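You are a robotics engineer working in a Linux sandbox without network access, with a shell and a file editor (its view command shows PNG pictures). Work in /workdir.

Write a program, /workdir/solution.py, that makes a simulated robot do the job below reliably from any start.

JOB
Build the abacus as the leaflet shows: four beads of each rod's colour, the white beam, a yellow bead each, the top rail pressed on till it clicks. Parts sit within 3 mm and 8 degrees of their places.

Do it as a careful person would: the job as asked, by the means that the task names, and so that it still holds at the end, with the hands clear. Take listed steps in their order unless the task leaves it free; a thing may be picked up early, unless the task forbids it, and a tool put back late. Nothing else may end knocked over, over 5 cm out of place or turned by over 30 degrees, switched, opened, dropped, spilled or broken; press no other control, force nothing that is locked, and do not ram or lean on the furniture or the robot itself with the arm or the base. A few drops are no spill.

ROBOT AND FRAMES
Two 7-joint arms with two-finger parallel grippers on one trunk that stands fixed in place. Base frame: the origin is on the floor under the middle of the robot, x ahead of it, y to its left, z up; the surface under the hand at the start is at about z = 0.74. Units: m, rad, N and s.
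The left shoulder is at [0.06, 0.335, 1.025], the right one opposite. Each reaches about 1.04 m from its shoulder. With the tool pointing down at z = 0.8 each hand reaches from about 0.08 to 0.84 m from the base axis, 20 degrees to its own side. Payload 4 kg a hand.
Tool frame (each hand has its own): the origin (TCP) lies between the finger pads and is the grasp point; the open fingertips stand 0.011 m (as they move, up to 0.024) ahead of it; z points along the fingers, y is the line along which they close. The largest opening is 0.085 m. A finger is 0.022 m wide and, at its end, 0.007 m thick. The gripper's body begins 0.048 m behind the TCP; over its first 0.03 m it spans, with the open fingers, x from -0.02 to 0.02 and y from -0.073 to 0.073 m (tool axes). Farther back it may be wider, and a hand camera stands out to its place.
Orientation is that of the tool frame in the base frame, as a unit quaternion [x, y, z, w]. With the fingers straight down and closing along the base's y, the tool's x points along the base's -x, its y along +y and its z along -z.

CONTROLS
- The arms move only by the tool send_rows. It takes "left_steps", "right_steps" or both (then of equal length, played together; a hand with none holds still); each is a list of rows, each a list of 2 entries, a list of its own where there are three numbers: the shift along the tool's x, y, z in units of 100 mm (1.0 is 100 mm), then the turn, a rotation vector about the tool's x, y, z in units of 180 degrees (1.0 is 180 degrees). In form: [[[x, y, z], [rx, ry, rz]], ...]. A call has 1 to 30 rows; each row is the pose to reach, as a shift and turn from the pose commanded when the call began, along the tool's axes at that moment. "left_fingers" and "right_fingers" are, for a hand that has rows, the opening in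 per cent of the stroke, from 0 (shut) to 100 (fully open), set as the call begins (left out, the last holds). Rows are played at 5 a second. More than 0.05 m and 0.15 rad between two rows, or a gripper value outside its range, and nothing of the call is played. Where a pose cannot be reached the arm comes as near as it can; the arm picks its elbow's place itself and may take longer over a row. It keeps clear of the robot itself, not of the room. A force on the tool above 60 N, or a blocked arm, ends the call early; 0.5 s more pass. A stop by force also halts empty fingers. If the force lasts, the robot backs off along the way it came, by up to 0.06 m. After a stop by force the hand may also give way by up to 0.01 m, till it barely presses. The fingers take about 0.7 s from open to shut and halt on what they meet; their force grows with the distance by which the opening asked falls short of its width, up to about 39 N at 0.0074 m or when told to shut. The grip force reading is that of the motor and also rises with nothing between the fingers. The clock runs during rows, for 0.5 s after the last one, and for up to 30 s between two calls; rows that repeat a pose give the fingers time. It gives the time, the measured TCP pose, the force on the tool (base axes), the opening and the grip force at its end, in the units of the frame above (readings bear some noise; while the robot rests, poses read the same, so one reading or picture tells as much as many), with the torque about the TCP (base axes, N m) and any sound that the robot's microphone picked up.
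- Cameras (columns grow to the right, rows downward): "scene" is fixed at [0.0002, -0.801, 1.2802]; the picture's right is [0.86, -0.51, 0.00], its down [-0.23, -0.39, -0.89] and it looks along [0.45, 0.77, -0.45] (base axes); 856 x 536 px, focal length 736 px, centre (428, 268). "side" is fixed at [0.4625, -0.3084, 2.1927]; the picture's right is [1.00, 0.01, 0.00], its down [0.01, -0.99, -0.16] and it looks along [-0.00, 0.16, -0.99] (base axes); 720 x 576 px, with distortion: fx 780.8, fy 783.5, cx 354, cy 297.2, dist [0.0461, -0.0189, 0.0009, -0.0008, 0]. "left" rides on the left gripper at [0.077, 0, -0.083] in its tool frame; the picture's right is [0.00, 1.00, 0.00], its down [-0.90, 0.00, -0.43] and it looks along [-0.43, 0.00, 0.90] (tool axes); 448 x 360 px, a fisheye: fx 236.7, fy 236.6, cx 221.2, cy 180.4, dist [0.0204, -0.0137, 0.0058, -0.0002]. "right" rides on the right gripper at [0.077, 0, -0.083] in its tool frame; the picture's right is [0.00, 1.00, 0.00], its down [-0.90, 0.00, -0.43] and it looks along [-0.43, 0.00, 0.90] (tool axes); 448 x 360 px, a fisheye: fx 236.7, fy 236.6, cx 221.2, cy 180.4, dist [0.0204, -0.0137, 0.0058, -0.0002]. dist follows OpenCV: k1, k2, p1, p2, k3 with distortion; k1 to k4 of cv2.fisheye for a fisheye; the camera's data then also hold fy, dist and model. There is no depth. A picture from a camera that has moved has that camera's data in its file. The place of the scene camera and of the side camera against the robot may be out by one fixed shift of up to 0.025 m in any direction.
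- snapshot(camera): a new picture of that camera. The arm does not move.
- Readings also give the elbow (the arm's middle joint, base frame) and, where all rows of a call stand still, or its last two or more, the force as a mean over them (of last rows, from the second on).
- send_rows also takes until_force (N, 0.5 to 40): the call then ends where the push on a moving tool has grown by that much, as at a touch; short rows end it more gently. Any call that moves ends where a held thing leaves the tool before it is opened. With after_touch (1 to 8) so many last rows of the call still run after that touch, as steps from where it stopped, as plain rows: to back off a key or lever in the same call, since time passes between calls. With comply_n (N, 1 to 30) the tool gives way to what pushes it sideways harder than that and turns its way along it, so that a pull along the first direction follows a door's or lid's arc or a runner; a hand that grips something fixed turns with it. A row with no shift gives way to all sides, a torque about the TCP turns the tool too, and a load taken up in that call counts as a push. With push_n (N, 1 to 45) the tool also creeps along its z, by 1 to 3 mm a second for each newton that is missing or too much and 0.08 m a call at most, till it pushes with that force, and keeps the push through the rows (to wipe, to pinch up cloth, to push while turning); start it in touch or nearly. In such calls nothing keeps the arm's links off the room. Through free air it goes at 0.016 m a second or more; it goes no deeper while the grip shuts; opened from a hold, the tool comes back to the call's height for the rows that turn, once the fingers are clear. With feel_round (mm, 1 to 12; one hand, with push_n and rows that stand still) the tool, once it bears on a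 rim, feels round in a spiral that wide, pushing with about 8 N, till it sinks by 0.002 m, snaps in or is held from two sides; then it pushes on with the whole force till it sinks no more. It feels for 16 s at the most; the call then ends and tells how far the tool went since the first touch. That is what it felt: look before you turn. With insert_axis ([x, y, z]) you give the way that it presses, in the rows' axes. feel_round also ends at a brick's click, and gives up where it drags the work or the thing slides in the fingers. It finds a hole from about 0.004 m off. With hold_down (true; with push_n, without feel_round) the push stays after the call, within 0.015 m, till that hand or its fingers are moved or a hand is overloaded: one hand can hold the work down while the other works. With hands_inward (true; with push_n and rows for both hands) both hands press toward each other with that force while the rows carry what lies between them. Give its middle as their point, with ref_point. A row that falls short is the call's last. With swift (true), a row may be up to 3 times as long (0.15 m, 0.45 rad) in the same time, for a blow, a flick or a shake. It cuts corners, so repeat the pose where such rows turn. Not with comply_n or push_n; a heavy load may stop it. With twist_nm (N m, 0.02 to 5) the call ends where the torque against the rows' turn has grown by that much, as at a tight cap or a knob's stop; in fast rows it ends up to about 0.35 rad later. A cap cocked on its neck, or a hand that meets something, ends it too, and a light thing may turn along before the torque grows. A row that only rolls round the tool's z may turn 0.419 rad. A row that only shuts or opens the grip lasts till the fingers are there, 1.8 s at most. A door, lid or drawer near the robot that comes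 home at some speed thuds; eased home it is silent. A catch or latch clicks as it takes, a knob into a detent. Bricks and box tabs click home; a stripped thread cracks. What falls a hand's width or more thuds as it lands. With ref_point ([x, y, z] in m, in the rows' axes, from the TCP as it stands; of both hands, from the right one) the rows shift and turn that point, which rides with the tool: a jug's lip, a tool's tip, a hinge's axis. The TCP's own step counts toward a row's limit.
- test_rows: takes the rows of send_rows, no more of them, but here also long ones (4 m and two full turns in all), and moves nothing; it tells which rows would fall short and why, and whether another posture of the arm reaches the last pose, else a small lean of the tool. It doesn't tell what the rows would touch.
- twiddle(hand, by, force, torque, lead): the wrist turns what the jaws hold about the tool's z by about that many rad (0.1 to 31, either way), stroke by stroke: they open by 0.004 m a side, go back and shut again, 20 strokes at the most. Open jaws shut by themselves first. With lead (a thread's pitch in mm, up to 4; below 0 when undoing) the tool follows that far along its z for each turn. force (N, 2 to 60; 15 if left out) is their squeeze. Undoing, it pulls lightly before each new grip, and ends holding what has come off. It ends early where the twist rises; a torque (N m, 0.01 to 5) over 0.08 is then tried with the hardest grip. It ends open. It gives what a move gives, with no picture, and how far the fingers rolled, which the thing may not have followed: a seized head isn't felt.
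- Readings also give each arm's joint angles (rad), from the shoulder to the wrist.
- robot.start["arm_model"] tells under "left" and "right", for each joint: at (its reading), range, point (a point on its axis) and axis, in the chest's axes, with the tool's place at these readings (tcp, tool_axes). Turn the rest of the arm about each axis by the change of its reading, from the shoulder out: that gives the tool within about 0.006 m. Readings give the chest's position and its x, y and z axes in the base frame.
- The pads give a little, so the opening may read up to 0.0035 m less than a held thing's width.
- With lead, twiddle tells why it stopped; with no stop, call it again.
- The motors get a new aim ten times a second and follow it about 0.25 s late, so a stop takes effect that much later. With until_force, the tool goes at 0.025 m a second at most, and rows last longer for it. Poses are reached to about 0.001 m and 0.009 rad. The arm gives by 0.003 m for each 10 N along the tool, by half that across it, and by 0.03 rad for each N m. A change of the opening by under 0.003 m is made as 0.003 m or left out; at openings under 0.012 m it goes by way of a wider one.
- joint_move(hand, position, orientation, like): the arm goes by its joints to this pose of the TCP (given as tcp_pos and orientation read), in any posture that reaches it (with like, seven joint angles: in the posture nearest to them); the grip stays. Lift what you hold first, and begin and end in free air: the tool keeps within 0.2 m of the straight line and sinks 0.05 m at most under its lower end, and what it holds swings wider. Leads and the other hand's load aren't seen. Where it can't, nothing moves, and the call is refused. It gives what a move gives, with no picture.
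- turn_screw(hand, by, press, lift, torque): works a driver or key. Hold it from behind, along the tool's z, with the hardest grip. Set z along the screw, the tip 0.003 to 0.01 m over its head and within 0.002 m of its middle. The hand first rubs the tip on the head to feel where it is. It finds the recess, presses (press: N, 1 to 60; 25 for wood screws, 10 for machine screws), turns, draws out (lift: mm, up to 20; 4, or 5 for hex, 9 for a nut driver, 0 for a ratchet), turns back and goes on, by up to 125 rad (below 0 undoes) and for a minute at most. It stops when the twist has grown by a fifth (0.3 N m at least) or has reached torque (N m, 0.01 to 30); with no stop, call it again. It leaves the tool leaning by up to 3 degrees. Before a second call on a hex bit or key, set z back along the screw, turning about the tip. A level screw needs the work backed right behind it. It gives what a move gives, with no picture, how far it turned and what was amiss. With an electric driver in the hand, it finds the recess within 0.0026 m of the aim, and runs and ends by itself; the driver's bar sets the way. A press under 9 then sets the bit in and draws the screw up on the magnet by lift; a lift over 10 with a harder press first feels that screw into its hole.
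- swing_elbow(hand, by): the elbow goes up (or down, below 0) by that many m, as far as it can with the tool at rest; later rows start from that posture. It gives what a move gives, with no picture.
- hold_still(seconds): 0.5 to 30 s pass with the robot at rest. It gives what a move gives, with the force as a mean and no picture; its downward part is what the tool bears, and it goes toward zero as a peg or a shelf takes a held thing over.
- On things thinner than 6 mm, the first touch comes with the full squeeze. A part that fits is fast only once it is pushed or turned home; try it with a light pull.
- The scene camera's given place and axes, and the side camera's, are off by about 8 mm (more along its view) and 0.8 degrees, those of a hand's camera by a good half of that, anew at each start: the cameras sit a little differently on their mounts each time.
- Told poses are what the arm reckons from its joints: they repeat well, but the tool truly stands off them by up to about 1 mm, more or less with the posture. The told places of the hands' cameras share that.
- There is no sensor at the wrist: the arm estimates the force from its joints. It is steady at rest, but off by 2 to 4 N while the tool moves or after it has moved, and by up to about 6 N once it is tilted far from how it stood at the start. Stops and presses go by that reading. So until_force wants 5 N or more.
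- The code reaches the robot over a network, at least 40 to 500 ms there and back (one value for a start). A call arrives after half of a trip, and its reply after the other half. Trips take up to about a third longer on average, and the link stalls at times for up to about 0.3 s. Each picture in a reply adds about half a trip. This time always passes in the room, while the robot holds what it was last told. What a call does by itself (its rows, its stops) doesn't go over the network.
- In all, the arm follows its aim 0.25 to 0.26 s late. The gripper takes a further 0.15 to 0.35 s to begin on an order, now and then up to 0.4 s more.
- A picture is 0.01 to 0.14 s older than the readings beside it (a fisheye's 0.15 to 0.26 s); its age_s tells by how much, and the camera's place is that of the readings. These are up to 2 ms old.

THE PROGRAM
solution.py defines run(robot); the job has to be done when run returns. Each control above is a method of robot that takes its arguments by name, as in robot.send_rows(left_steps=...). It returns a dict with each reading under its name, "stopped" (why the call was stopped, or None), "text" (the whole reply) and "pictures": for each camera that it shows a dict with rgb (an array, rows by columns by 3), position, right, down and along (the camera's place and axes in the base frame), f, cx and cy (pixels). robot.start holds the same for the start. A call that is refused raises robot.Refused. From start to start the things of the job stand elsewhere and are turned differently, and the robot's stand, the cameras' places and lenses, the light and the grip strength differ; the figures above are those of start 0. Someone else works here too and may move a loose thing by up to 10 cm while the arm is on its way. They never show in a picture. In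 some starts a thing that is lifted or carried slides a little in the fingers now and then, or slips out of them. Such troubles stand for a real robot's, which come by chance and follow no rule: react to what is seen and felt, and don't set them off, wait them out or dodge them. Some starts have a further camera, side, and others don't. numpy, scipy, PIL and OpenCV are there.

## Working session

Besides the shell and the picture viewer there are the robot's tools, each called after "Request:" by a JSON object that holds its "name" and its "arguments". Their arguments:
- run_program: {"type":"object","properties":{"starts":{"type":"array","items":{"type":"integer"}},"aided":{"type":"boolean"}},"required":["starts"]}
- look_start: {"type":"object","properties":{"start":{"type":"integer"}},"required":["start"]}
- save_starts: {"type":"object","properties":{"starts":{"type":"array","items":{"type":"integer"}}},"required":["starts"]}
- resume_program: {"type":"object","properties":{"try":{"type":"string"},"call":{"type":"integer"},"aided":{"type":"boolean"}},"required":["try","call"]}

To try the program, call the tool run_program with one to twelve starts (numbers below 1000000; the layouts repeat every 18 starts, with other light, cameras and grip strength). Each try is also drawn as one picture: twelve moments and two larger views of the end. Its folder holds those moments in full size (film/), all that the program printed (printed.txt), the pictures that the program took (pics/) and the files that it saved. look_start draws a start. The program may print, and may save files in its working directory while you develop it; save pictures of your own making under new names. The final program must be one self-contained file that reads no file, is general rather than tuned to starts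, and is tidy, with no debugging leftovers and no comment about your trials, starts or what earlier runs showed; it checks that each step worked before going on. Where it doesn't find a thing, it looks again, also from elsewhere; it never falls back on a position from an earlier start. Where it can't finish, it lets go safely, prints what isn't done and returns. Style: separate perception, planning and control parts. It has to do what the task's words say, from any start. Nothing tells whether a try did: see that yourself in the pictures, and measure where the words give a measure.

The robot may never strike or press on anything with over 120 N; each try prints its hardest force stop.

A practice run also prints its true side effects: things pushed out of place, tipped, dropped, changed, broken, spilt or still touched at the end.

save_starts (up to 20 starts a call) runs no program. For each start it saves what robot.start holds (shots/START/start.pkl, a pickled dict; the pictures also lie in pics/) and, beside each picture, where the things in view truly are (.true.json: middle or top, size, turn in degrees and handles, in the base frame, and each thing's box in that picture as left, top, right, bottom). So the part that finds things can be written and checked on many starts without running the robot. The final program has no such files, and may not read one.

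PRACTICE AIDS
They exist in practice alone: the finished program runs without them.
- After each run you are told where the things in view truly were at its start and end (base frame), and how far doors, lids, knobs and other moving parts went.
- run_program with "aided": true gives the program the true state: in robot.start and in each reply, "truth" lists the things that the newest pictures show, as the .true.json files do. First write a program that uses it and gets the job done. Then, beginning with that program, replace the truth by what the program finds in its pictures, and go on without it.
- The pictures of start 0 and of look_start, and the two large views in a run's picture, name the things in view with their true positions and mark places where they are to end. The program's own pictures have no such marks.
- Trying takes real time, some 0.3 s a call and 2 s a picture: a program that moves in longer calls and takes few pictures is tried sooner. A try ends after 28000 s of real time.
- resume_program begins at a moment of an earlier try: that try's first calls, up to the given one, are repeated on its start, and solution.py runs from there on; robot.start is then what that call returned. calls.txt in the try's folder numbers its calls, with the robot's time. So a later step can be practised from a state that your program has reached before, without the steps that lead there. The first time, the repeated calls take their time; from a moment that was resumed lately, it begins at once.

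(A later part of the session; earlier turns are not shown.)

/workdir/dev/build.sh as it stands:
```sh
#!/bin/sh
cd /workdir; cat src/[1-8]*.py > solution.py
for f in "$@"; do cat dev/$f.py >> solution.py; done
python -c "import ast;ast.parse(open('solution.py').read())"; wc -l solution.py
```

```bash
cd /workdir && cat src/70_plan.py
```

```text
Grip = namedtuple("Grip", "cost hand body tool width opening")
Threading = namedtuple("Threading", "cost tool lift")
Handover = namedtuple("Handover", "cost offer taking width")
Drag = namedtuple("Drag", "cost hand body tool shift")


def cheapest(bounds, assess, patience=40):
    """The option of least cost. The bounds are lower limits of the costs; assess gives an option or None."""
    best = None
    for index in np.argsort(bounds)[:patience]:
        if not np.isfinite(bounds[index]) or (best and best[0] <= bounds[index] + 0.05):
            break
        option = assess(index)
        if option and (best is None or option[0] < best[0]):
            best = option
    return best


@functools.lru_cache(maxsize=None)
def grip_table(name, side=0):
    """Tool poses in a part's frame that grip it from one side, and their costs, by way of gripping and by depth.

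    The fingers close across the part. The tool may pitch about their line, and for a bar also roll a little.
    """
    width, height = section(name, side)
    if is_bead(name):
        spins, pitches, rolls = range(0, 360, 15), (*range(-60, 61, 12), 75, -75, 90), (0,)
        shifts, least_depth = {0: 0.0, 4: 0.3, -4: 0.3, 7: 1.0, -7: 1.0}, 0.0
    else:
        spins, pitches, rolls = (0, 180), (0, 12, -12, 24, -24), (0, 6, -6, 12, -12, 18, -18, 24, -24)
        shifts = {-10: 0.0, -30: 0.4, -50: 1.0, -70: 2.0, -85: 4.0, 40: 3.0, 75: 4.0}
        least_depth = 3 * MM - height / 2
    depths = height / 2 - np.arange(1, 10) * 1.5 * MM
    poses, costs = [], []
    for spin, pitch, roll, shift in itertools.product(spins, pitches, rolls, shifts):
        tool = pointing_down((0, 0, 0), 0, rotvec(turn(Y * pitch * DEG) @ turn(X * roll * DEG)))
        tool = shifted(tool, shift * MM * (tool[:3, 0] if is_bead(name) else X))
        poses.append([spun(SIDES[side], spin * DEG) @ backed(tool, fingertip(width) - depth) for depth in depths])
        cost = shifts[shift] + (pitch / 30) ** 2 + (roll / 10) ** 2 + (depths[0] - depths) / (7.5 * MM)
        spare = depths - least_depth - width / 2 * abs(np.sin(roll * DEG))
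        costs.append(np.where(spare > -1e-6, cost + 2 * ramp(spare, 3 * MM, 0), np.inf))
    return np.array(poses), np.array(costs)


def crowding(gaps, least, ample):
    """The cost of passing by something at these gaps: infinite up to the least, none from an ample one on."""
    return np.where(gaps > least, ramp(gaps, ample, 0), np.inf)


def squared_hold(name, hold):
    """A part's pose in the tool frame, with the turns that make no difference to the part taken out."""
    if not is_bead(name):
        return hold
    z = hold[:3, 2] * (-1 if hold[2, 2] > 0 else 1)
    y = unit(Y - z[1] * z)
    return frame(hold[:3, 3], np.c_[np.cross(y, z), y, z])


def flat_hold(hold):
    """The hold of a bar once its sides lie flat against the pads."""
    across = hold[:3, np.abs(hold[1, :3]).argmax()]
    return frame(hold[:3, 3], turn_between(across * np.sign(across[1]), Y) @ hold[:3, :3])


class Planner:
    """Chooses grips, places and paths. Only one hand is out at a time: the other is taken to be parked."""

    ARM_ROOM = 0.07
    REGRIP_COST = 4.0
    MOST_FALL = 0.088
    RELEASE_SLACK = 10 * MM
    MIDDLE = 0.5, 0.0
    MEETING_PLACES = (0.54, -0.2), (0.46, -0.14), (0.6, -0.12)

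    def __init__(self, scene, hands):
        self.scene, self.hands = scene, hands
        self.failed_grips = []

    def fixtures(self, hand):
        """What a hand must keep well away from."""
        parked = [Body("hand", hand_solids(STROKE), other.arm.parked) for other in self.hands if other is not hand]
        return self.scene.standing + [self.scene.wall] + parked

    def raised(self, hand, pose):
        """The pose, lifted till the hand and its load clear everything on the table."""
        return hand.arm.drawn_in(shifted(pose, UP * max(0, TRAVEL_Z - lowest(hand.solids(), pose))))

    def can_follow(self, hand, path):
        """Whether the arm can take the tool along a path, with the elbow off the wall and the forearm off the base."""
        elbows = hand.arm.elbows(hand.angles, path)
        if elbows is None or elbows[:, 1].max() > max(self.scene.wall.place[1] - self.ARM_ROOM, elbows[0, 1] + 2 * MM):
            return False
        wrists = hand.arm.shoulder + hand.arm.wrist(np.array(path))
        forearm = np.concatenate([wrists + share * (elbows - wrists) for share in (0.2, 0.4, 0.6, 0.8)])
        return all(solid.distance(apply(inverse(body.pose), forearm)).min() > self.ARM_ROOM
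                   for body in self.scene.standing for solid in body.bulk)

    def route(self, hand, goal, then=(), offer=None):
        """A free path for the hand to the goal, from where it can go on through the poses in then; or None.

        If the other hand holds a part, it is taken to stay where it is, or to wait at the pose of an offer.
        """
        over, onto = self.raised(hand, hand.aim), self.raised(hand, goal)
        inward = shifted(onto, hand.arm.parked[:3, 3] * [1, 0.5, 1] - onto[:3, 3])
        ways = [[over, onto, goal], [over, inward, onto, goal], [over, self.raised(hand, backed(goal, 0.1)), goal]]
        if flat_distance(hand.aim[:3, 3], goal[:3, 3]) < 0.12:
            ways.insert(0, [goal])
        bodies = self.fixtures(hand) + self.scene.loose + self.scene.floors
        bodies += [Body("hand", other.solids(), other.pose if offer is None else offer)
                   for other in self.hands if other is not hand and other.held]
        for stops in ways:
            path = hand.arm.path(hand.aim, stops, hand.angles[6])
            checked = [hand.aim] + [pose for a, b in zip([hand.aim] + path, path) for pose in glide(a, b, step=0.015)]
            gaps = clearance(hand.solids(), checked, bodies, 0.008)
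            if gaps.min() > min(gaps[0], gaps[-1]) - 2 * MM and self.can_follow(hand, path + list(then)):
                return path
        return None

    def grip(self, hand, body, step):
        """The best grip of this hand on a lying part, or None."""
        best = self._grip(hand, body, step, 13 * MM, 0.0)
        if best is None or best.cost > 2.0:
            best = min(filter(None, (best, self._grip(hand, body, step, 7 * MM, 0.6))), default=None,
                       key=lambda grip: grip.cost)
        return best

    def _grip(self, hand, body, step, slack, extra):
        side = side_facing(body.name, body.pose)
        width = section(body.name, side)[0]
        solids, floors = hand_solids(width + slack), self.scene.floors
        table, costs = grip_table(body.name, side)
        tools = body.pose @ table
        costs = extra + costs + hand.arm.strain(tools)
        open_to = np.isfinite(costs)
        tips = solids[:2] + finger_solids(width)[:2]
        costs[open_to] += np.where(clearance(tips, tools[open_to], floors, 2 * MM) > 1.1 * MM, 0, np.inf)
        ways = np.flatnonzero(np.isfinite(costs).any(1))
        depths = costs[ways].argmin(1)
        tools, costs, table = tools[ways, depths], costs[ways, depths], table[ways, depths]
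        if not len(ways):
            return None

        lifted = tools + np.outer(np.r_[UP, 0], [0, 0, 0, 5 * MM])
        room = np.minimum(clearance(solids, tools, [other for other in self.scene.loose if other is not body], 0.008),
                          clearance(solids, lifted, floors, 0.008))
        berth = clearance(solids, tools, self.fixtures(hand), 0.02)
        costs += 3 * crowding(room, MM, 0.008) ** 2 + 2 * crowding(berth, 4 * MM, 0.02) ** 2
        costs += 0.15 * np.linalg.norm(tools[:, :3, 1] - hand.pose[:3, 1], axis=1)
        for failed in self.failed_grips:
            alike = np.linalg.norm(tools[:, :3, 3] - failed[:3, 3], axis=1) < 0.02
            costs += 1.5 * alike * (tools[:, :3, 1] @ failed[:3, 1]) ** 8
        holds = [squared_hold(body.name, inverse(pose)) for pose in table]
        _, samples, groups = np.unique(np.round([(*hold[:3, 2], hold[0, 3]) for hold in holds], 2) + 0.0, axis=0,
                                       return_index=True, return_inverse=True)
        grouped = [np.where(groups == group, costs, np.inf) for group in range(len(samples))]

        def assess_tool(index):
            before = backed(tools[index], APPROACH)
            approach = glide(before, tools[index], step=0.01)
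            if (clearance(solids, approach, self.fixtures(hand) + self.scene.loose, 0.008).min() > 0.5 * MM
                    and self.route(hand, hand.arm.drawn_in(before), approach)):
                return Grip(costs[index], hand, body, tools[index], width, width + slack)
            return None

        def assess_hold(group):
            grip = cheapest(grouped[group], assess_tool, 8)
            return grip and grip._replace(cost=grip.cost + self._onward(hand, holds[grouped[group].argmin()], step))

        return cheapest([alike.min() + min(self._seatings(hand, holds[sample], step)[1].min(), self.REGRIP_COST)
                         for alike, sample in zip(grouped, samples)], assess_hold, 15)

    def _onward(self, hand, hold, step):
        """What it costs to get a part that is held so to its seat, if need be by way of another grip."""
        threading = self.threading(hand, hold, step)
        return min(threading.cost, self.REGRIP_COST) if threading else self.REGRIP_COST

    def _seatings(self, hand, hold, step):
        """The tool's poses that have a part, held so, in its seat, and how awkward each is."""
        spins = np.arange(0, 360, 15 if is_bead(step.name) else 180) * DEG
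        tools = self.scene.base.pose @ np.array([spun(step.seat, spin) for spin in spins]) @ inverse(hold)
        over_rods = frame(UP * (RAIL_TOP + 5 * MM + KINDS[step.name].height / 2 - step.seat[2, 3])) @ tools
        return tools, hand.arm.strain(over_rods) + 0.5 * np.sin(spins) ** 2

    def threading(self, hand, hold, step, like=None):
        """How to bring a part that is held so to its seat: the tool's pose there, and how far above to let go.

        Given an earlier plan to be like, it keeps to that unless another is clearly better.
        """
        kind, bead = KINDS[step.name], is_bead(step.name)
        if abs(hold[1, 2]) > np.sin((15 if bead else 3) * DEG):
            return None
        top = TRAVEL_Z - TABLE_Z + kind.height / 2 - step.seat[2, 3]
        most = min(self.MOST_FALL, ROD_TOP - 0.02 + kind.height / 2 - step.seat[2, 3]) if bead else 0.0
        tools, bounds = self._seatings(hand, hold, step)
        if like:
            bounds += [0.5 * (offset(tool, like.tool)[1] > 8 * DEG) for tool in tools]
        lifts = np.linspace(top, 0, int(top / (3 * MM)) + 1)
        solids = hand_solids(kind.width + self.RELEASE_SLACK)

        def assess(index):
            descent = [shifted(tools[index], UP * lift) for lift in lifts]
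            free = np.logical_and.accumulate(clearance(solids, descent, self.fixtures(hand), 4 * MM) > 3 * MM)
            if not free[0] or lifts[free][-1] > most:
                return None
            fall = lifts[free][-1]
            return Threading(bounds[index] + bead * ramp(fall, most - 0.025, most + 1e-6), tools[index], fall)

        return cheapest(bounds, assess)

    def free_spots(self, name, side):
        """Level frames on the table and the boards where a part can lie with that side up, and their costs."""
        spots = itertools.product(np.arange(0.33, 0.71, 0.025), np.arange(-0.4, 0.41, 0.025), range(0, 360, 30))
        spots = np.array([upright((x, y, TABLE_Z), yaw * DEG) for x, y, yaw in spots])
        width = section(name, side)[0]
        half = np.array([width if is_bead(name) else BAR_LENGTH, width]) / 2 / MM
        footprint = box((*-half, 1), (*half, 25))
        corners = spots[:, :3, :3] @ footprint.corners.T + spots[:, :3, 3:]
        room = clearance([footprint], spots, self.scene.boards, 0.04)
        for board in self.scene.boards:
            local = apply(inverse(board.pose), corners.transpose(0, 2, 1))
            inset = (board.solids[0].high - np.abs(local))[..., :2].min(axis=(1, 2))
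            spots[inset > 0, 2, 3] += BOARD_THICKNESS
            room = np.where(inset > 0, inset + 0.015, room)
        room = np.minimum(room, clearance([footprint], spots, self.scene.loose, 0.04))
        berth = clearance([footprint], spots, self.scene.standing, 0.11)
        costs = 2 * crowding(room, 0.02, 0.04) + 3 * crowding(berth, 0.05, 0.11)
        free = np.isfinite(costs) & (corners[:, 0].min(1) > 0.3)
        return spots[free], costs[free]

    def resting(self, hand, step):
        """The tool's pose that lays the held part on a free spot, handy for a better grip; or None."""
        side = side_facing(step.name, hand.hold, -UP)
        width, height = section(step.name, side)
        level = inverse(hand.hold @ SIDES[side])
        excess = max(0, angle_between(level[:3, 2], -UP) - 35 * DEG)
        tipped = frame(axes=turn(unit(np.cross(level[:3, 2], -UP)) * excess)) @ level
        solids = hand_solids(width + self.RELEASE_SLACK) + finger_solids(width)
        floor = min(lowest(KINDS[step.name].solids, tipped @ hand.hold), lowest(solids, tipped) - MM)
        spots, costs = self.free_spots(step.name, side)
        tools = spots @ shifted(tipped, -UP * floor)

        plain = [(other, pitch, pointing_down((0, 0, 0), 0, Y * pitch * DEG) @ frame(-UP * 0.016))
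                 for other in self.hands for pitch in (0, 12, 24)]
        taker, _, taking = min(plain, key=lambda way: way[1] / 50 + self._onward(way[0], inverse(way[2]), step))
        regrips = np.array([spots @ upright(UP * height / 2, spin) @ taking for spin in (0, np.pi)])
        costs += hand.arm.strain(tools) + taker.arm.strain(regrips).min(0)
        costs += 2 * np.linalg.norm(tools[:, :2, 3] - hand.pose[:2, 3], axis=1)

        def assess(index):
            tool = tools[index]
            above = shifted(tool, UP * APPROACH)
            if (clearance(solids, [tool], self.fixtures(hand) + self.scene.loose)[0] > 0.008
                    and self.route(hand, above, glide(above, tool))):
                return costs[index], tool
            return None

        best = cheapest(costs, assess)

    def dragging(self, hand, body):
        """How the shut fingertips, set on a part's top, draw it into the open; or None."""
        top = body.place + UP * (body.place[2] - lowest(body.bulk, body.pose))
        tools = np.array([pointing_down(top, yaw * DEG, Y * pitch * DEG)
                          @ frame((np.clip(pitch, -11, 11) * MM, 0, -fingertip(0.0)))
                          for yaw in range(0, 360, 15) for pitch in (0, 20, -20, 35, -35, 50, -50, 62)])
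        solids, others = hand_solids(0.0), [other for other in self.scene.loose if other is not body]
        obstacles = self.fixtures(hand) + others
        room = clearance(solids, tools, obstacles + self.scene.floors, 0.012)
        strains = hand.arm.strain(tools) + 2 * crowding(room, 3 * MM, 0.012)

        shifts = [turn(UP * way * DEG) @ X * length for way in range(0, 360, 15) for length in (0.04, 0.07, 0.1)]
        prospects = []
        for shift in shifts:
            track = [shifted(body.pose, shift * share + UP * 2 * MM) for share in np.linspace(0, 1, 11)]
            gaps, end = clearance(body.bulk, track, obstacles + self.scene.floors, MM), track[-1][:3, 3]
            berth = clearance(body.bulk, track[-1:], self.scene.standing, 0.1)[0]
            space = clearance(body.bulk, track[-1:], others, 0.025)[0]
            prospects.append(np.inf if gaps.min() < gaps[0] - MM else
                             2 * (1 - berth / 0.1) + 2 * (1 - space / 0.025) + 10 * flat_distance(end, self.MIDDLE))

        def assess(index):
            tool, shift = tools[index // len(shifts)], shifts[index % len(shifts)]
            start, end = shifted(tool, UP * 6 * MM), shifted(tool, shift)
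            path = glide(backed(start, APPROACH), start, step=0.01) + glide(tool, end, step=0.01)
            if (clearance(solids, path + [backed(end, APPROACH / 2)], obstacles, 4 * MM).min() > 3 * MM
                    and self.route(hand, backed(start, APPROACH), path)):
                return Drag(costs[index], hand, body, tool, shift)
            return None

        costs = np.add.outer(strains, prospects).ravel()
        return cheapest(costs, assess, 200)

    def handover(self, giver, taker):
        """How a bar is turned by a quarter toward its top: the giver's pose, and the taker's in the bar's frame."""
        name, solids, options = giver.held, hand_solids(taker.opening), []
        offers = [(1.5 * rank, pointing_down((x, y, TRAVEL_Z + 0.04), yaw * DEG, X * roll * DEG))
                  for rank, (x, y) in enumerate(self.MEETING_PLACES) for yaw in range(0, 360, 20) for roll in (45, -45)]
        for side in (1, 3) if side_facing(name, giver.hold, -UP) == 2 else (0,):
            table, costs = grip_table(name, side)
            takings, costs = table[np.arange(len(table)), costs.argmin(1)], costs.min(1)
            relative = giver.hold @ takings
            costs += crowding(clearance(solids, relative, [Body("hand", solids, frame())]), 0.015, 0.02)
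            costs[np.linalg.norm(relative[:, :3, 3], axis=1) < 0.06] = np.inf
            for extra, offer in offers:
                tools = offer @ relative
                own_sides = taker.arm.side * (offer[1, 2] - tools[:, 1, 2]) > 1.0
                totals = np.where(own_sides, extra + costs + giver.arm.strain(offer) + taker.arm.strain(tools), np.inf)
                options.append(Handover(totals.min(), offer, takings[totals.argmin()], section(name, side)[0]))

        def assess(index):
            option = options[index]
            tool = option.offer @ giver.hold @ option.taking
            approach = glide(backed(tool, APPROACH), tool, step=0.01)
            if (clearance(solids, approach, [Body("hand", solids, option.offer)] + self.scene.standing).min() > 0.015
                    and self.route(giver, option.offer)
                    and self.route(taker, backed(tool, APPROACH), approach, option.offer)):
                return option
            return None

        return cheapest([option.cost for option in options], assess)

    def lookout(self, hand, step, tool):
        """From where the hand sees both the held part and the rods: above the seat, or with a bar beside it."""
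        pose, across = self.raised(hand, tool), self.scene.base.pose[:3, 1]
        if is_bead(step.name):
            return pose
        return hand.arm.drawn_in(shifted(pose, -0.1 * across * np.sign(across @ hand.arm.wrist(pose))))

    def inspections(self, hand, seat):
        """Poses that look at a seat from either side of the row of rods, the handier one first."""
        base, sides = self.scene.base.pose, []
        for side in (1, -1):
            place = apply(base, (seat[0, 3], side * 0.1, 0))
            poses = [self.raised(hand, pointing_down(place, yaw_of(base) + spin)) for spin in (0, np.pi)]
            pose = min(poses, key=lambda pose: hand.arm.strain(pose) + offset(pose, hand.pose)[1] / np.pi)
            sides.append((np.linalg.norm(hand.arm.wrist(pose)) + flat_distance(pose[:3, 3], place), side, pose))
        return [pose for _, _, pose in sorted(sides)]

    def pressing(self, hand, point):
        """The tool's pose, as upright as reach allows, with the shut fingertips at a point."""
        outward = unit((point - hand.arm.shoulder) * [1, 1, 0])
        yaw = np.arctan2(outward[1], outward[0]) + np.pi
        tools = [backed(pointing_down(point, yaw, Y * lean * DEG), fingertip(0.0)) for lean in range(0, 36, 5)]
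        return next((tool for tool in tools if np.isfinite(hand.arm.strain(shifted(tool, UP * 0.02)))), None)
```

```bash
cd /workdir && cat src/80_control.py
```

```text
# ============================================================================
# Control
# ============================================================================

class Mishap(Exception):
    """Something did not go as planned."""


class Slip(Mishap):
    """The part has left the fingers."""

    def __init__(self, hand):
        super().__init__(f"it slipped out of the {hand.name} hand")
        self.hand = hand


class Missing(Mishap):
    """A thing is not to be found, or cannot be got at."""


class Hand:
    """One arm with its gripper and its camera. The hold is the pose of the held part in the tool frame."""

    def __init__(self, robot, name):
        self.robot, self.name = robot, name
        self.arm, self.mount = Arm(robot.start, name), Mount()
        self.held, self.hold, self.hold_is_sure = None, None, False
        self.clicks = 0
        self._read(robot.start)

    def _read(self, reply):
        self.aim = self.pose = frame(reply[f"{self.name}_tcp_pos"],
                                     Rotation.from_quat(reply[f"{self.name}_orientation"]).as_matrix())
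        self.angles = np.array(reply[f"{self.name}_joint angles"])
        self.opening = max(0.0, reply[f"{self.name}_width"])
        self.clicks += any(sound in str(reply.get("heard")) for sound in ("snap", "click"))

    def _call(self, control, **arguments):
        try:
            reply = control(**arguments)
        except self.robot.Refused as refusal:
            raise Mishap(f"the {self.name} arm refuses a move ({refusal})") from refusal
        self._read(reply)
        if self.held and self.opening < KINDS[self.held].height / 2:
            self.held = None
            raise Slip(self)
        return reply

    def solids(self):
        load = [solid.moved(self.hold) for solid in KINDS[self.held].solids if not solid.mark] if self.held else []
        return hand_solids(self.opening) + load

    def look(self):
        picture = self.robot.snapshot(camera=self.name)["pictures"][self.name]
        return View(picture, self.mount, self.pose, self.opening)

    def play(self, path, fingers=None, **limits):
        """Moves through the poses; tells whether the last was reached. The limits are those of send_rows."""
        path = list(path) + [path[-1]]
        if fingers is not None:
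            limits[f"{self.name}_fingers"] = float(np.clip(100 * fingers / STROKE, 0, 100))
        while path:
            poses = list(itertools.takewhile(lambda pose: offset(self.aim, pose)[1] < 2.8, path[:30]))
            path = path[len(poses):]
            rows = [[(10 * local[:3, 3]).tolist(), (rotvec(local[:3, :3]) / np.pi).tolist()]
                    for local in inverse(self.aim) @ np.array(poses)]
            stopped = self._call(self.robot.send_rows, **{f"{self.name}_steps": rows}, **limits)["stopped"]
            if stopped and "as much as was asked" not in stopped:
                raise Mishap(stopped)
            distance, angle = offset(self.pose, poses[-1])
            if stopped or distance > 3.5 * MM or angle > 2 * DEG:
                return False
            halfway = turn(rotvec(self.pose[:3, :3] @ poses[-1][:3, :3].T) / 2) @ poses[-1][:3, :3]
            self.aim = frame((self.pose[:3, 3] + poses[-1][:3, 3]) / 2, halfway)
        return True

    def move(self, goal, step=ROW_LENGTH, **options):
        return self.play(glide(self.aim, goal, step=step), **options)

    def set_fingers(self, opening):
        self.play([self.aim], opening)

    def push_down(self, force, **options):
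        rows = {f"{self.name}_steps": np.zeros((8, 2, 3)).tolist()}
        self._call(self.robot.send_rows, **rows, push_n=force, insert_axis=(-self.pose[2, :3]).tolist(), **options)

    def let_go(self):
        self.held = None
        self.set_fingers(self.opening + Planner.RELEASE_SLACK)

    def lift_elbow(self):
        self._call(self.robot.swing_elbow, hand=self.name, by=0.25)

    def unwind(self):
        """Brings the arm from any posture into an easy one, with the hand parked."""
        parked = self.arm.parked
        if self.pose[2, 3] < parked[2, 3] - 0.04:
            self.move(self.arm.drawn_in(shifted(self.aim, UP * (parked[2, 3] - self.aim[2, 3]))))
        self.lift_elbow()
        self._call(self.robot.joint_move, hand=self.name, position=parked[:3, 3].tolist(), like=Arm.EASY_POSTURE,
                   orientation=Rotation.from_matrix(parked[:3, :3]).as_quat().tolist())


class Builder:
    """Does the steps of the leaflet, checks each and makes good what goes wrong."""

    TRIES, TRIES_PER_GRIP = 30, 6
    # Viewpoints of the left hand as x, y, z, yaw and pitch; the right hand's are their mirror images.
    SURVEY = ((0.42, 0.33, 1.0, 180, 0), (0.6, 0.33, 0.98, 180, 22), (0.58, 0.24, 0.98, 100, 0),
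              (0.45, 0.08, 1.0, 140, 0), (0.58, 0.1, 0.98, 160, 25), (0.5, 0.22, 0.98, 255, 0))
    SECOND_SURVEY = ((0.33, 0.1, 0.97, 120, 0), (0.35, 0.38, 0.97, 100, 15), (0.6, 0.38, 0.97, 110, 15),
                     (0.66, 0.4, 0.97, 185, 30), (0.66, 0.2, 0.97, 200, 30), (0.6, 0.0, 0.97, 130, 25),
                     (0.5, 0.05, 0.97, 230, 0))
    # Where to aim after so many misses, in mm along and across the row of rods.
    NUDGES = ((0, 0), (0, 0), (1.4, 0), (-1.4, 0), (0, 1.4), (0, -1.4), (0, 0), (1.7, 1.7), (-1.7, -1.7),
              (1.7, -1.7), (-1.7, 1.7), (2.8, 0), (-2.8, 0), (0, 2.8), (0, -2.8))

    def __init__(self, robot):
        self.robot = robot
        self.hands = [Hand(robot, "left"), Hand(robot, "right")]
        self.scene = Scene()
        self.planner = Planner(self.scene, self.hands)
        self.steps = leaflet_steps(ROD_COLOURS)
        self.hand, self.misses = self.hands[0], 0

    # Getting about

    def travel(self, hand, goal, fingers=None):
        for other in self.hands:
            if other is not hand:
                self.park(other)
        self.go(hand, goal, fingers)

    def go(self, hand, goal, fingers=None):
        for remedy in (hand.lift_elbow, hand.unwind, None):
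            for _ in range(2):
                path = self.planner.route(hand, goal)
                if path and hand.play(path, fingers):
                    return
                if not path:
                    break
            if remedy:
                hand.move(self.planner.raised(hand, hand.aim))
                remedy()
        raise Mishap(f"the {hand.name} hand finds no way to {goal[:3, 3].round(2)}")

    def park(self, hand):
        if max(offset(hand.pose, hand.arm.parked)) > 0.03:
            self.go(hand, hand.arm.parked)
            if abs(hand.angles[2]) > 0.5:
                hand.unwind()

    # Looking

    def tour(self, hand, poses):
        views = []
        for pose in (self.planner.raised(hand, pose) for pose in poses):
            try:
                if np.isfinite(hand.arm.strain(pose)):
                    self.travel(hand, pose)
                    if not hand.held and hand.opening < STROKE - 0.01:
                        hand.set_fingers(STROKE)
                    views.append(hand.look())
            except Mishap as mishap:
                print(f"A viewpoint is left out: {mishap}.")
        return views

    def views_round(self, hand, place, radius=0.07):
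        """Pictures of a place from four sides."""
        place = place * [1, 1, 0] + UP * TRAVEL_Z
        bearing = hand.arm.bearing(pointing_down(place, 0))
        return self.tour(hand, [pointing_down(place, bearing + yaw * hand.arm.side * DEG) @ frame(X * out)
                                for yaw, out in ((180, -0.15), (270, radius), (180, radius), (90, radius))])

    def survey(self, viewpoints, hands=None):
        return [view for hand in hands or self.hands for view in self.tour(hand, [
            pointing_down((x, y * hand.arm.side, z), yaw * hand.arm.side * DEG, Y * pitch * DEG)
            for x, y, z, yaw, pitch in viewpoints])]

    def get_to_know(self):
        """Finds the base, calibrates the cameras on it and finds all else."""
        for hand in self.hands:
            hand.unwind()
        views = []
        for viewpoints in (self.SURVEY, self.SECOND_SURVEY):
            views += self.survey(viewpoints)
            if self.scene.base or self.scene.place_base(views):
                self.scene.place_room(views)
            if self.scene.leaflet:
                break
        if self.scene.base is None:
            raise Missing("the base is nowhere to be seen")
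        for hand in reversed(self.hands):
            views += self.views_round(hand, self.scene.base.place, 0.0)
        self.scene.calibrate(views)
        self.scene.place_room(views)
        self.scene.take_stock(views)

    def find_base_again(self, hand):
        """Looks for a base that is not where it was, and comes back."""
        print("The base does not show where it was: looking for it.")
        start, views = hand.aim, self.views_round(hand, self.scene.base.place)
        if not (self.scene.place_base(views) or self.scene.place_base(views + self.survey(self.SURVEY, [hand]))):
            raise Missing("the base is nowhere to be seen")
        self.travel(hand, start)

    def measure_hold(self, hand, views):
        """Measures how the part is held, in the hand's own view and in any others; gives the part."""
        held = part(hand.held, hand.pose @ hand.hold)
        if is_bead(held.name):
            held.solids = held.bulk + BEAD_RINGS
        screens = [view.hand for view in views] if len(views) > 1 else []
        hand.hold_is_sure = find_in_hand(held, views, self.scene.standing + screens) > 0.5
        if hand.hold_is_sure:
            hand.hold = squared_hold(hand.held, inverse(hand.pose) @ held.pose)
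        return held

    def look(self, hand, screens=()):
        """Takes a picture, and measures in it how the part is held and where the base stands.

        Gives the view, and the held part as a list.
        """
        view, held = hand.look(), []
        if hand.held:
            held = [self.measure_hold(hand, [view])]
        if not self.scene.check_base(view, held + list(screens)):
            self.find_base_again(hand)
        return view, held

    def look_round(self, hand, place):
        """Finds the parts round a place anew."""
        views = self.views_round(hand, place)
        if views:
            self.scene.search(views, place, 0.15)

    def choose_grip(self, step, favourite=None):
        """The best grip on any part that the step can use; looks for such parts anew where there is none."""
        if favourite and favourite.body in self.scene.loose:
            grip = self.planner.grip(favourite.hand, favourite.body, step)
            if grip:
                return grip
        views = []
        for viewpoints in ((), self.SURVEY, self.SECOND_SURVEY):
            if viewpoints:
                print(f"{step.title}: none that a hand can grip is known, looking again.")
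                for hand in self.hands:
                    views += self.survey(viewpoints, [hand]) + self.views_round(hand, self.scene.base.place)
                self.scene.place_base(views)
                self.scene.take_stock(views)
            pairs = list(itertools.product(self.hands, self.scene.parts(step.name)))
            grips = [self.planner.grip(hand, body, step) for hand, body in pairs]
            if any(grips):
                return min(filter(None, grips), key=lambda grip: grip.cost)
            drags = [self.planner.dragging(hand, body) for hand, body in pairs]
            if any(drags):
                self.drag(min(filter(None, drags), key=lambda drag: drag.cost))
                raise Mishap("it lay where no hand could grip it")
        raise Missing("none is found that a hand can grip")

    # Handling

    def drag(self, plan):
        """Sets the shut fingertips on a part, draws it along and looks where it has got to."""
        hand, start = plan.hand, shifted(plan.tool, UP * 6 * MM)
        self.travel(hand, backed(start, APPROACH), 0.0)
        if hand.move(start, step=5 * MM, until_force=9):
            if not hand.move(shifted(plan.tool, -UP * 6 * MM), step=1.5 * MM, until_force=6):
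                pressed = shifted(hand.aim, -UP * 2.5 * MM)
                hand.play([pressed] + glide(pressed, shifted(pressed, plan.shift), step=5 * MM), until_force=20)
        hand.play([shifted(hand.aim, UP * 6 * MM)])
        hand.move(backed(hand.aim, APPROACH / 2))
        self.look_round(hand, plan.body.place + plan.shift / 2)

    def home_in(self, step):
        """Brings a hand before a part, looking at it from high up and from close by; gives the grip."""
        grip, views = None, []
        for _ in range(10):
            grip = self.choose_grip(step, grip)
            hand = grip.hand
            before = hand.arm.drawn_in(backed(grip.tool, APPROACH))
            distance, angle = offset(hand.pose, before)
            if views and distance < 0.01 and angle < 10 * DEG:
                return grip
            if not views or flat_distance(hand.pose[:3, 3], before[:3, 3]) > 0.09:
                before, views = self.planner.raised(hand, before), []
            self.travel(hand, before, grip.opening)
            views = views[-1:] + [self.look(hand)[0]]
            self.scene.review(views, grip.body.place, 0.1)
        raise Mishap("it does not stay put")

    def grasp(self, grip):
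        """Brings the fingers round the part and shuts them; goes back with open fingers if that fails."""
        hand, body, before = grip.hand, grip.body, grip.hand.aim
        near = backed(grip.tool, APPROACH / 2)
        try:
            hand.play(glide(before, near) + glide(near, grip.tool, step=5 * MM), grip.opening, until_force=9)
            if offset(hand.pose, grip.tool)[0] > 2.5 * MM:
                raise Mishap("the fingers met something on their way to it")
            if not self.scene.still_there(body, hand.look()):
                raise Mishap("it does not show between the fingers")
            hand.set_fingers(0.0)
            excess = hand.opening - grip.width
            if not -4 * MM < excess < 7 * MM:
                hand.set_fingers(grip.opening)
                raise Mishap("the fingers did not close on it as they should")
        except Mishap:
            hand.move(before)
            raise
        hold = squared_hold(body.name, inverse(hand.pose) @ body.pose)
        hand.held, hand.hold = body.name, hold if is_bead(body.name) or excess > 1.2 * MM else flat_hold(hold)
        hand.hold[1, 3] = 0.0

    def pick(self, step):
        """Picks up a part for the step; gives the hand that holds it."""
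        for hand in self.hands:
            if abs(hand.angles[2]) > 0.9:
                self.park(hand)
        grip = self.home_in(step)
        hand = grip.hand
        try:
            self.grasp(grip)
        except Mishap:
            self.planner.failed_grips.append(grip.tool)
            self.look_round(hand, grip.body.place)
            raise
        self.scene.loose.remove(grip.body)
        hand.move(hand.arm.drawn_in(shifted(hand.aim, UP * APPROACH)), step=0.015)
        return hand

    def put_down(self, hand, step):
        """Lays the held part on a free spot."""
        for seen in (False, False, False, True):
            tool = self.planner.resting(hand, step)
            if tool is None:
                raise Mishap("there is no free spot to lay it on")
            above = shifted(tool, UP * APPROACH)
            if seen or flat_distance(hand.pose[:3, 3], tool[:3, 3]) < 0.03:
                break
            self.travel(hand, self.planner.raised(hand, above))
            view, held = self.look(hand)
            self.scene.review([view], tool[:3, 3], 0.12, held)
        self.travel(hand, shifted(tool, UP * 0.025))
        hand.move(tool, step=2 * MM, until_force=6)
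        body = upside_up(part(step.name, hand.pose @ hand.hold))
        hand.let_go()
        hand.move(above)
        body.pose = lying_pose(body, self.scene.boards)
        self.scene.loose.append(body)

    def hand_over(self, giver):
        """Lets the other hand take a bar that is not held by its top."""
        taker = next(hand for hand in self.hands if hand is not giver)
        self.park(taker)
        taker.set_fingers(STROKE / 2)
        plan = self.planner.handover(giver, taker)
        if plan is None:
            raise Mishap("the hands find no way to turn it over")
        self.go(giver, plan.offer)
        views, side = [giver.look()], side_facing(giver.held, giver.hold, -UP)
        self.go(taker, backed(self.measure_hold(giver, views).pose @ plan.taking, APPROACH))
        bar = self.measure_hold(giver, views + [taker.look()])
        if side_facing(giver.held, giver.hold, -UP) == side:
            self.grasp(Grip(plan.cost, taker, bar, bar.pose @ plan.taking, plan.width, STROKE / 2))
            giver.let_go()
            giver.move(backed(giver.aim, APPROACH))

    def line_up(self, hand, step):
        """Carries the part to the rods and measures both there; gives the plan for the rest, or None."""
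        plan = None
        for looks in range(6):
            plan = self.planner.threading(hand, hand.hold, step, plan)
            if plan is None:
                return None
            goal = self.planner.lookout(hand, step, plan.tool)
            distance, angle = offset(hand.pose, goal)
            if looks and distance < 0.012 and angle < 6 * DEG:
                return plan if hand.hold_is_sure else None
            self.travel(hand, goal)
            self.look(hand)
        raise Mishap("it does not stay lined up")

    def thread(self, hand, step, plan):
        """Lowers the held part over the rods as far as the hand can go, and lets go of it."""
        tool = shifted(plan.tool, self.scene.base.pose[:3, :2] @ self.NUDGES[self.misses % len(self.NUDGES)] * MM)
        tips = ROD_TOP + KINDS[step.name].height / 2 - step.seat[2, 3]
        entry, inside, end = (shifted(tool, UP * max(lift, plan.lift)) for lift in (tips + 6 * MM, tips - 8 * MM, 0))
        over = self.planner.raised(hand, tool)
        if offset(hand.pose, over)[0] > 0.02:
            self.travel(hand, over)
        path = glide(hand.aim, entry) + [entry] + glide(entry, inside, step=2 * MM) + glide(inside, end, step=5 * MM)
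        if not hand.play(path, until_force=7):
            caught = tool[2, 3] + tips - 4 * MM
            if hand.pose[2, 3] > caught and not is_bead(step.name):
                hand.push_down(9, feel_round=3)
            if hand.pose[2, 3] > caught:
                self.misses += 1
                hand.move(over)
                raise Mishap("it met the tip of a rod")
            hand.move(shifted(hand.aim, UP * (end[2, 3] - hand.aim[2, 3])), step=2 * MM, until_force=10)
        hand.let_go()
        hand.move(self.planner.raised(hand, hand.aim))

    def press_home(self, hand):
        """Presses on the rail's middle with shut fingers, harder each time, till it has clicked."""
        tool = self.planner.pressing(hand, apply(self.scene.base.pose, UP * RAIL_TOP))
        if tool is None:
            raise Mishap("it is out of reach")
        self.travel(hand, hand.arm.drawn_in(shifted(tool, UP * 0.03)), 0.0)
        touched = not hand.move(shifted(tool, -UP * 0.006), step=2 * MM, until_force=6)
        if touched and hand.pose[2, 3] < tool[2, 3] + 6 * MM:
            for force in (15, 30, 45):
                hand.push_down(force)
                if hand.clicks:
                    break
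        hand.move(shifted(hand.aim, UP * 0.05))

    def is_seated(self, hand, step):
        """Looks at the step's seat, from a second side too if the first does not show the part in it."""
        for pose in self.planner.inspections(hand, step.seat):
            self.travel(hand, pose)
            view, _ = self.look(hand, [self.scene.seated(step)])
            if self.scene.shows_seated(step, view):
                return True
        return False

    def deliver(self, step):
        """Takes a part to the step's rods, or a step nearer to a grip that allows it; tells whether it may be there."""
        hand = self.hand = next((hand for hand in self.hands if hand.held), None) or self.pick(step)
        plan = self.line_up(hand, step)
        if plan:
            hand.clicks = 0
            self.thread(hand, step, plan)
        elif side_facing(step.name, hand.hold, -UP):
            self.hand_over(hand)
        else:
            self.put_down(hand, step)
        return bool(plan)

    def finish(self, step):
        """Makes sure that a delivered part is in its seat; where it is not, looks for it. Tells whether it is."""
        hand = self.hand
        for _ in range(3):
            if step.name == "rail":
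                self.press_home(hand)
            if not self.is_seated(hand, step):
                print(f"{step.title}: it does not show in its seat.")
                self.look_round(hand, self.scene.seated(step).place)
                return False
            if step.name != "rail" or hand.clicks:
                return True
        raise Missing("it does not click")

    def do_step(self, step):
        """Brings one part to its seat; tells whether it is there."""
        self.misses, setbacks, delivered, fell_at = 0, 0, False, None
        for _ in range(self.TRIES):
            try:
                if setbacks >= self.TRIES_PER_GRIP and self.hand.held:
                    setbacks = 0
                    self.put_down(self.hand, step)
                if fell_at is not None and not delivered:
                    self.look_round(self.hand, fell_at)
                fell_at = None
                if delivered or self.deliver(step):
                    delivered = True
                    if self.finish(step):
                        return True
                    delivered = False
            except Slip as slip:
                print(f"{step.title}: {slip}.")
                self.hand, fell_at = slip.hand, slip.hand.pose[:3, 3]
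                delivered = flat_distance(fell_at, self.scene.seated(step).place) < 0.03
            except Missing:
                if is_bead(step.name) and self.is_seated(self.hand, step):
                    return True
                raise
            except Mishap as mishap:
                print(f"{step.title}: {mishap}.")
                setbacks += 1
        return False

    def build(self):
        """Does the steps in their order, as far as it can."""
        self.get_to_know()
        self.steps = leaflet_steps(self.scene.dots)
        while self.steps and self.do_step(self.steps[0]):
            self.scene.build_in(self.steps.pop(0))

    def clear_hands(self):
        """Lays down what is still held and parks the hands."""
        for hand in sorted(self.hands, key=lambda hand: not hand.held):
            try:
                if hand.held:
                    self.put_down(hand, self.steps[0])
                self.park(hand)
            except Mishap as mishap:
                print(f"The {hand.name} hand stays where it is: {mishap}.")


def run(robot):
    builder = Builder(robot)
    try:
        builder.build()
    except Mishap as mishap:
        print(f"Giving up: {mishap}.")
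    builder.clear_hands()
    undone = [step.title for step in builder.steps]
    print("Not done: " + ", ".join(undone) + "." if undone else "The abacus is built.")
```

```bash
cd /workdir && cp -r src src_v4 && python dev/mkresume.py 022_start42 371 && sed -n 365,400p runs/022_start42/calls.txt | cut -c1-160; cat runs/022_start42/printed.txt | head
```

```text
2129 solution.py
365 823.1 s send_rows
366 824.4 s send_rows
367 826.2 s send_rows
368 826.3 s snapshot
369 830.6 s send_rows
370 835.1 s send_rows
371 835.2 s snapshot
372 837.6 s send_rows
373 837.7 s snapshot
374 841.6 s send_rows
375 841.7 s snapshot
376 843.3 s send_rows
377 845.1 s send_rows
378 851.0 s send_rows
379 853.0 s send_rows
380 856.4 s send_rows
381 858.5 s send_rows
382 858.6 s snapshot
383 862.4 s send_rows
384 862.5 s snapshot
385 866.0 s send_rows
386 866.1 s snapshot
387 869.7 s send_rows
388 869.8 s snapshot
389 886.1 s send_rows
390 886.4 s snapshot
391 888.7 s send_rows
392 888.9 s snapshot
393 893.1 s send_rows
394 893.3 s snapshot
395 894.9 s send_rows
396 896.5 s send_rows
397 900.0 s send_rows
398 900.1 s snapshot
399 901.7 s send_rows
400 908.6 s send_rows
green bead 4: stopped in row 10 (left hand): the held thing left the tool; the commanded pose is now the measured one.
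green bead 4: it slipped out of the left hand.
green bead 4: it does not show in its seat.
green bead 4: none that a hand can grip is known, looking again.
top rail: it slipped out of the right hand.
The abacus is built.
```

Request:
{"name": "resume_program", "arguments": {"try": "runs/022_start42", "call": 371}}

```text
start 42: the program ran to its end; ended at 994 s after 67 calls; force stops 0; side effects: none; picture: runs/023_start42/film.png
truly, at the start (base frame, m): abacus base middle [0.587, 0.035, 0.824], turned -19.0 degrees; red bead middle [0.708, 0.149, 0.751], turned -45.0 degrees; red bead middle [0.641, 0.423, 0.753], turned 82.0 degrees; red bead middle [0.41, 0.025, 0.749], turned -7.0 degrees; red bead middle [0.75, -0.262, 0.757], turned 36.0 degrees; yellow bead middle [0.776, 0.423, 0.754], turned 180.0 degrees; blue bead middle [0.645, 0.155, 0.752], turned 149.0 degrees; blue bead middle [0.663, 0.27, 0.757], turned 179.0 degrees; blue bead middle [0.583, 0.226, 0.757], turned -43.0 degrees; blue bead middle [0.513, -0.352, 0.757], turned -43.0 degrees; yellow bead middle [0.578, 0.434, 0.749], turned 61.0 degrees; green bead middle [0.612, -0.384, 0.757], turned 84.0 degrees; green bead middle [0.364, 0.364, 0.749], turned -123.0 degrees; green bead middle [0.616, -0.321, 0.757], turned 85.0 degrees; green bead middle [0.528, -0.197, 0.757], turned -123.0 degrees; yellow bead middle [0.386, -0.215, 0.749], turned 138.0 degrees
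truly, at the end (base frame, m): abacus base middle [0.587, 0.035, 0.824], turned -19.0 degrees; red bead middle [0.545, 0.049, 0.811], turned -65.0 degrees; red bead middle [0.545, 0.049, 0.829], turned -10.0 degrees; red bead middle [0.545, 0.049, 0.775], turned 78.0 degrees; red bead middle [0.545, 0.049, 0.793], turned 22.0 degrees; yellow bead middle [0.63, 0.021, 0.875], turned 100.0 degrees; blue bead middle [0.587, 0.035, 0.829], turned 65.0 degrees; blue bead middle [0.587, 0.035, 0.793], turned 175.0 degrees; blue bead middle [0.587, 0.035, 0.775], turned -41.0 degrees; blue bead middle [0.587, 0.035, 0.811], turned -67.0 degrees; yellow bead middle [0.545, 0.05, 0.875], turned -47.0 degrees; green bead middle [0.63, 0.02, 0.793], turned 78.0 degrees; green bead middle [0.63, 0.021, 0.829], turned 105.0 degrees; green bead middle [0.63, 0.02, 0.775], turned 61.0 degrees; green bead middle [0.63, 0.021, 0.811], turned -135.0 degrees; yellow bead middle [0.587, 0.035, 0.875], turned 120.0 degrees
top rail: it slipped out of the right hand.
The abacus is built.
```

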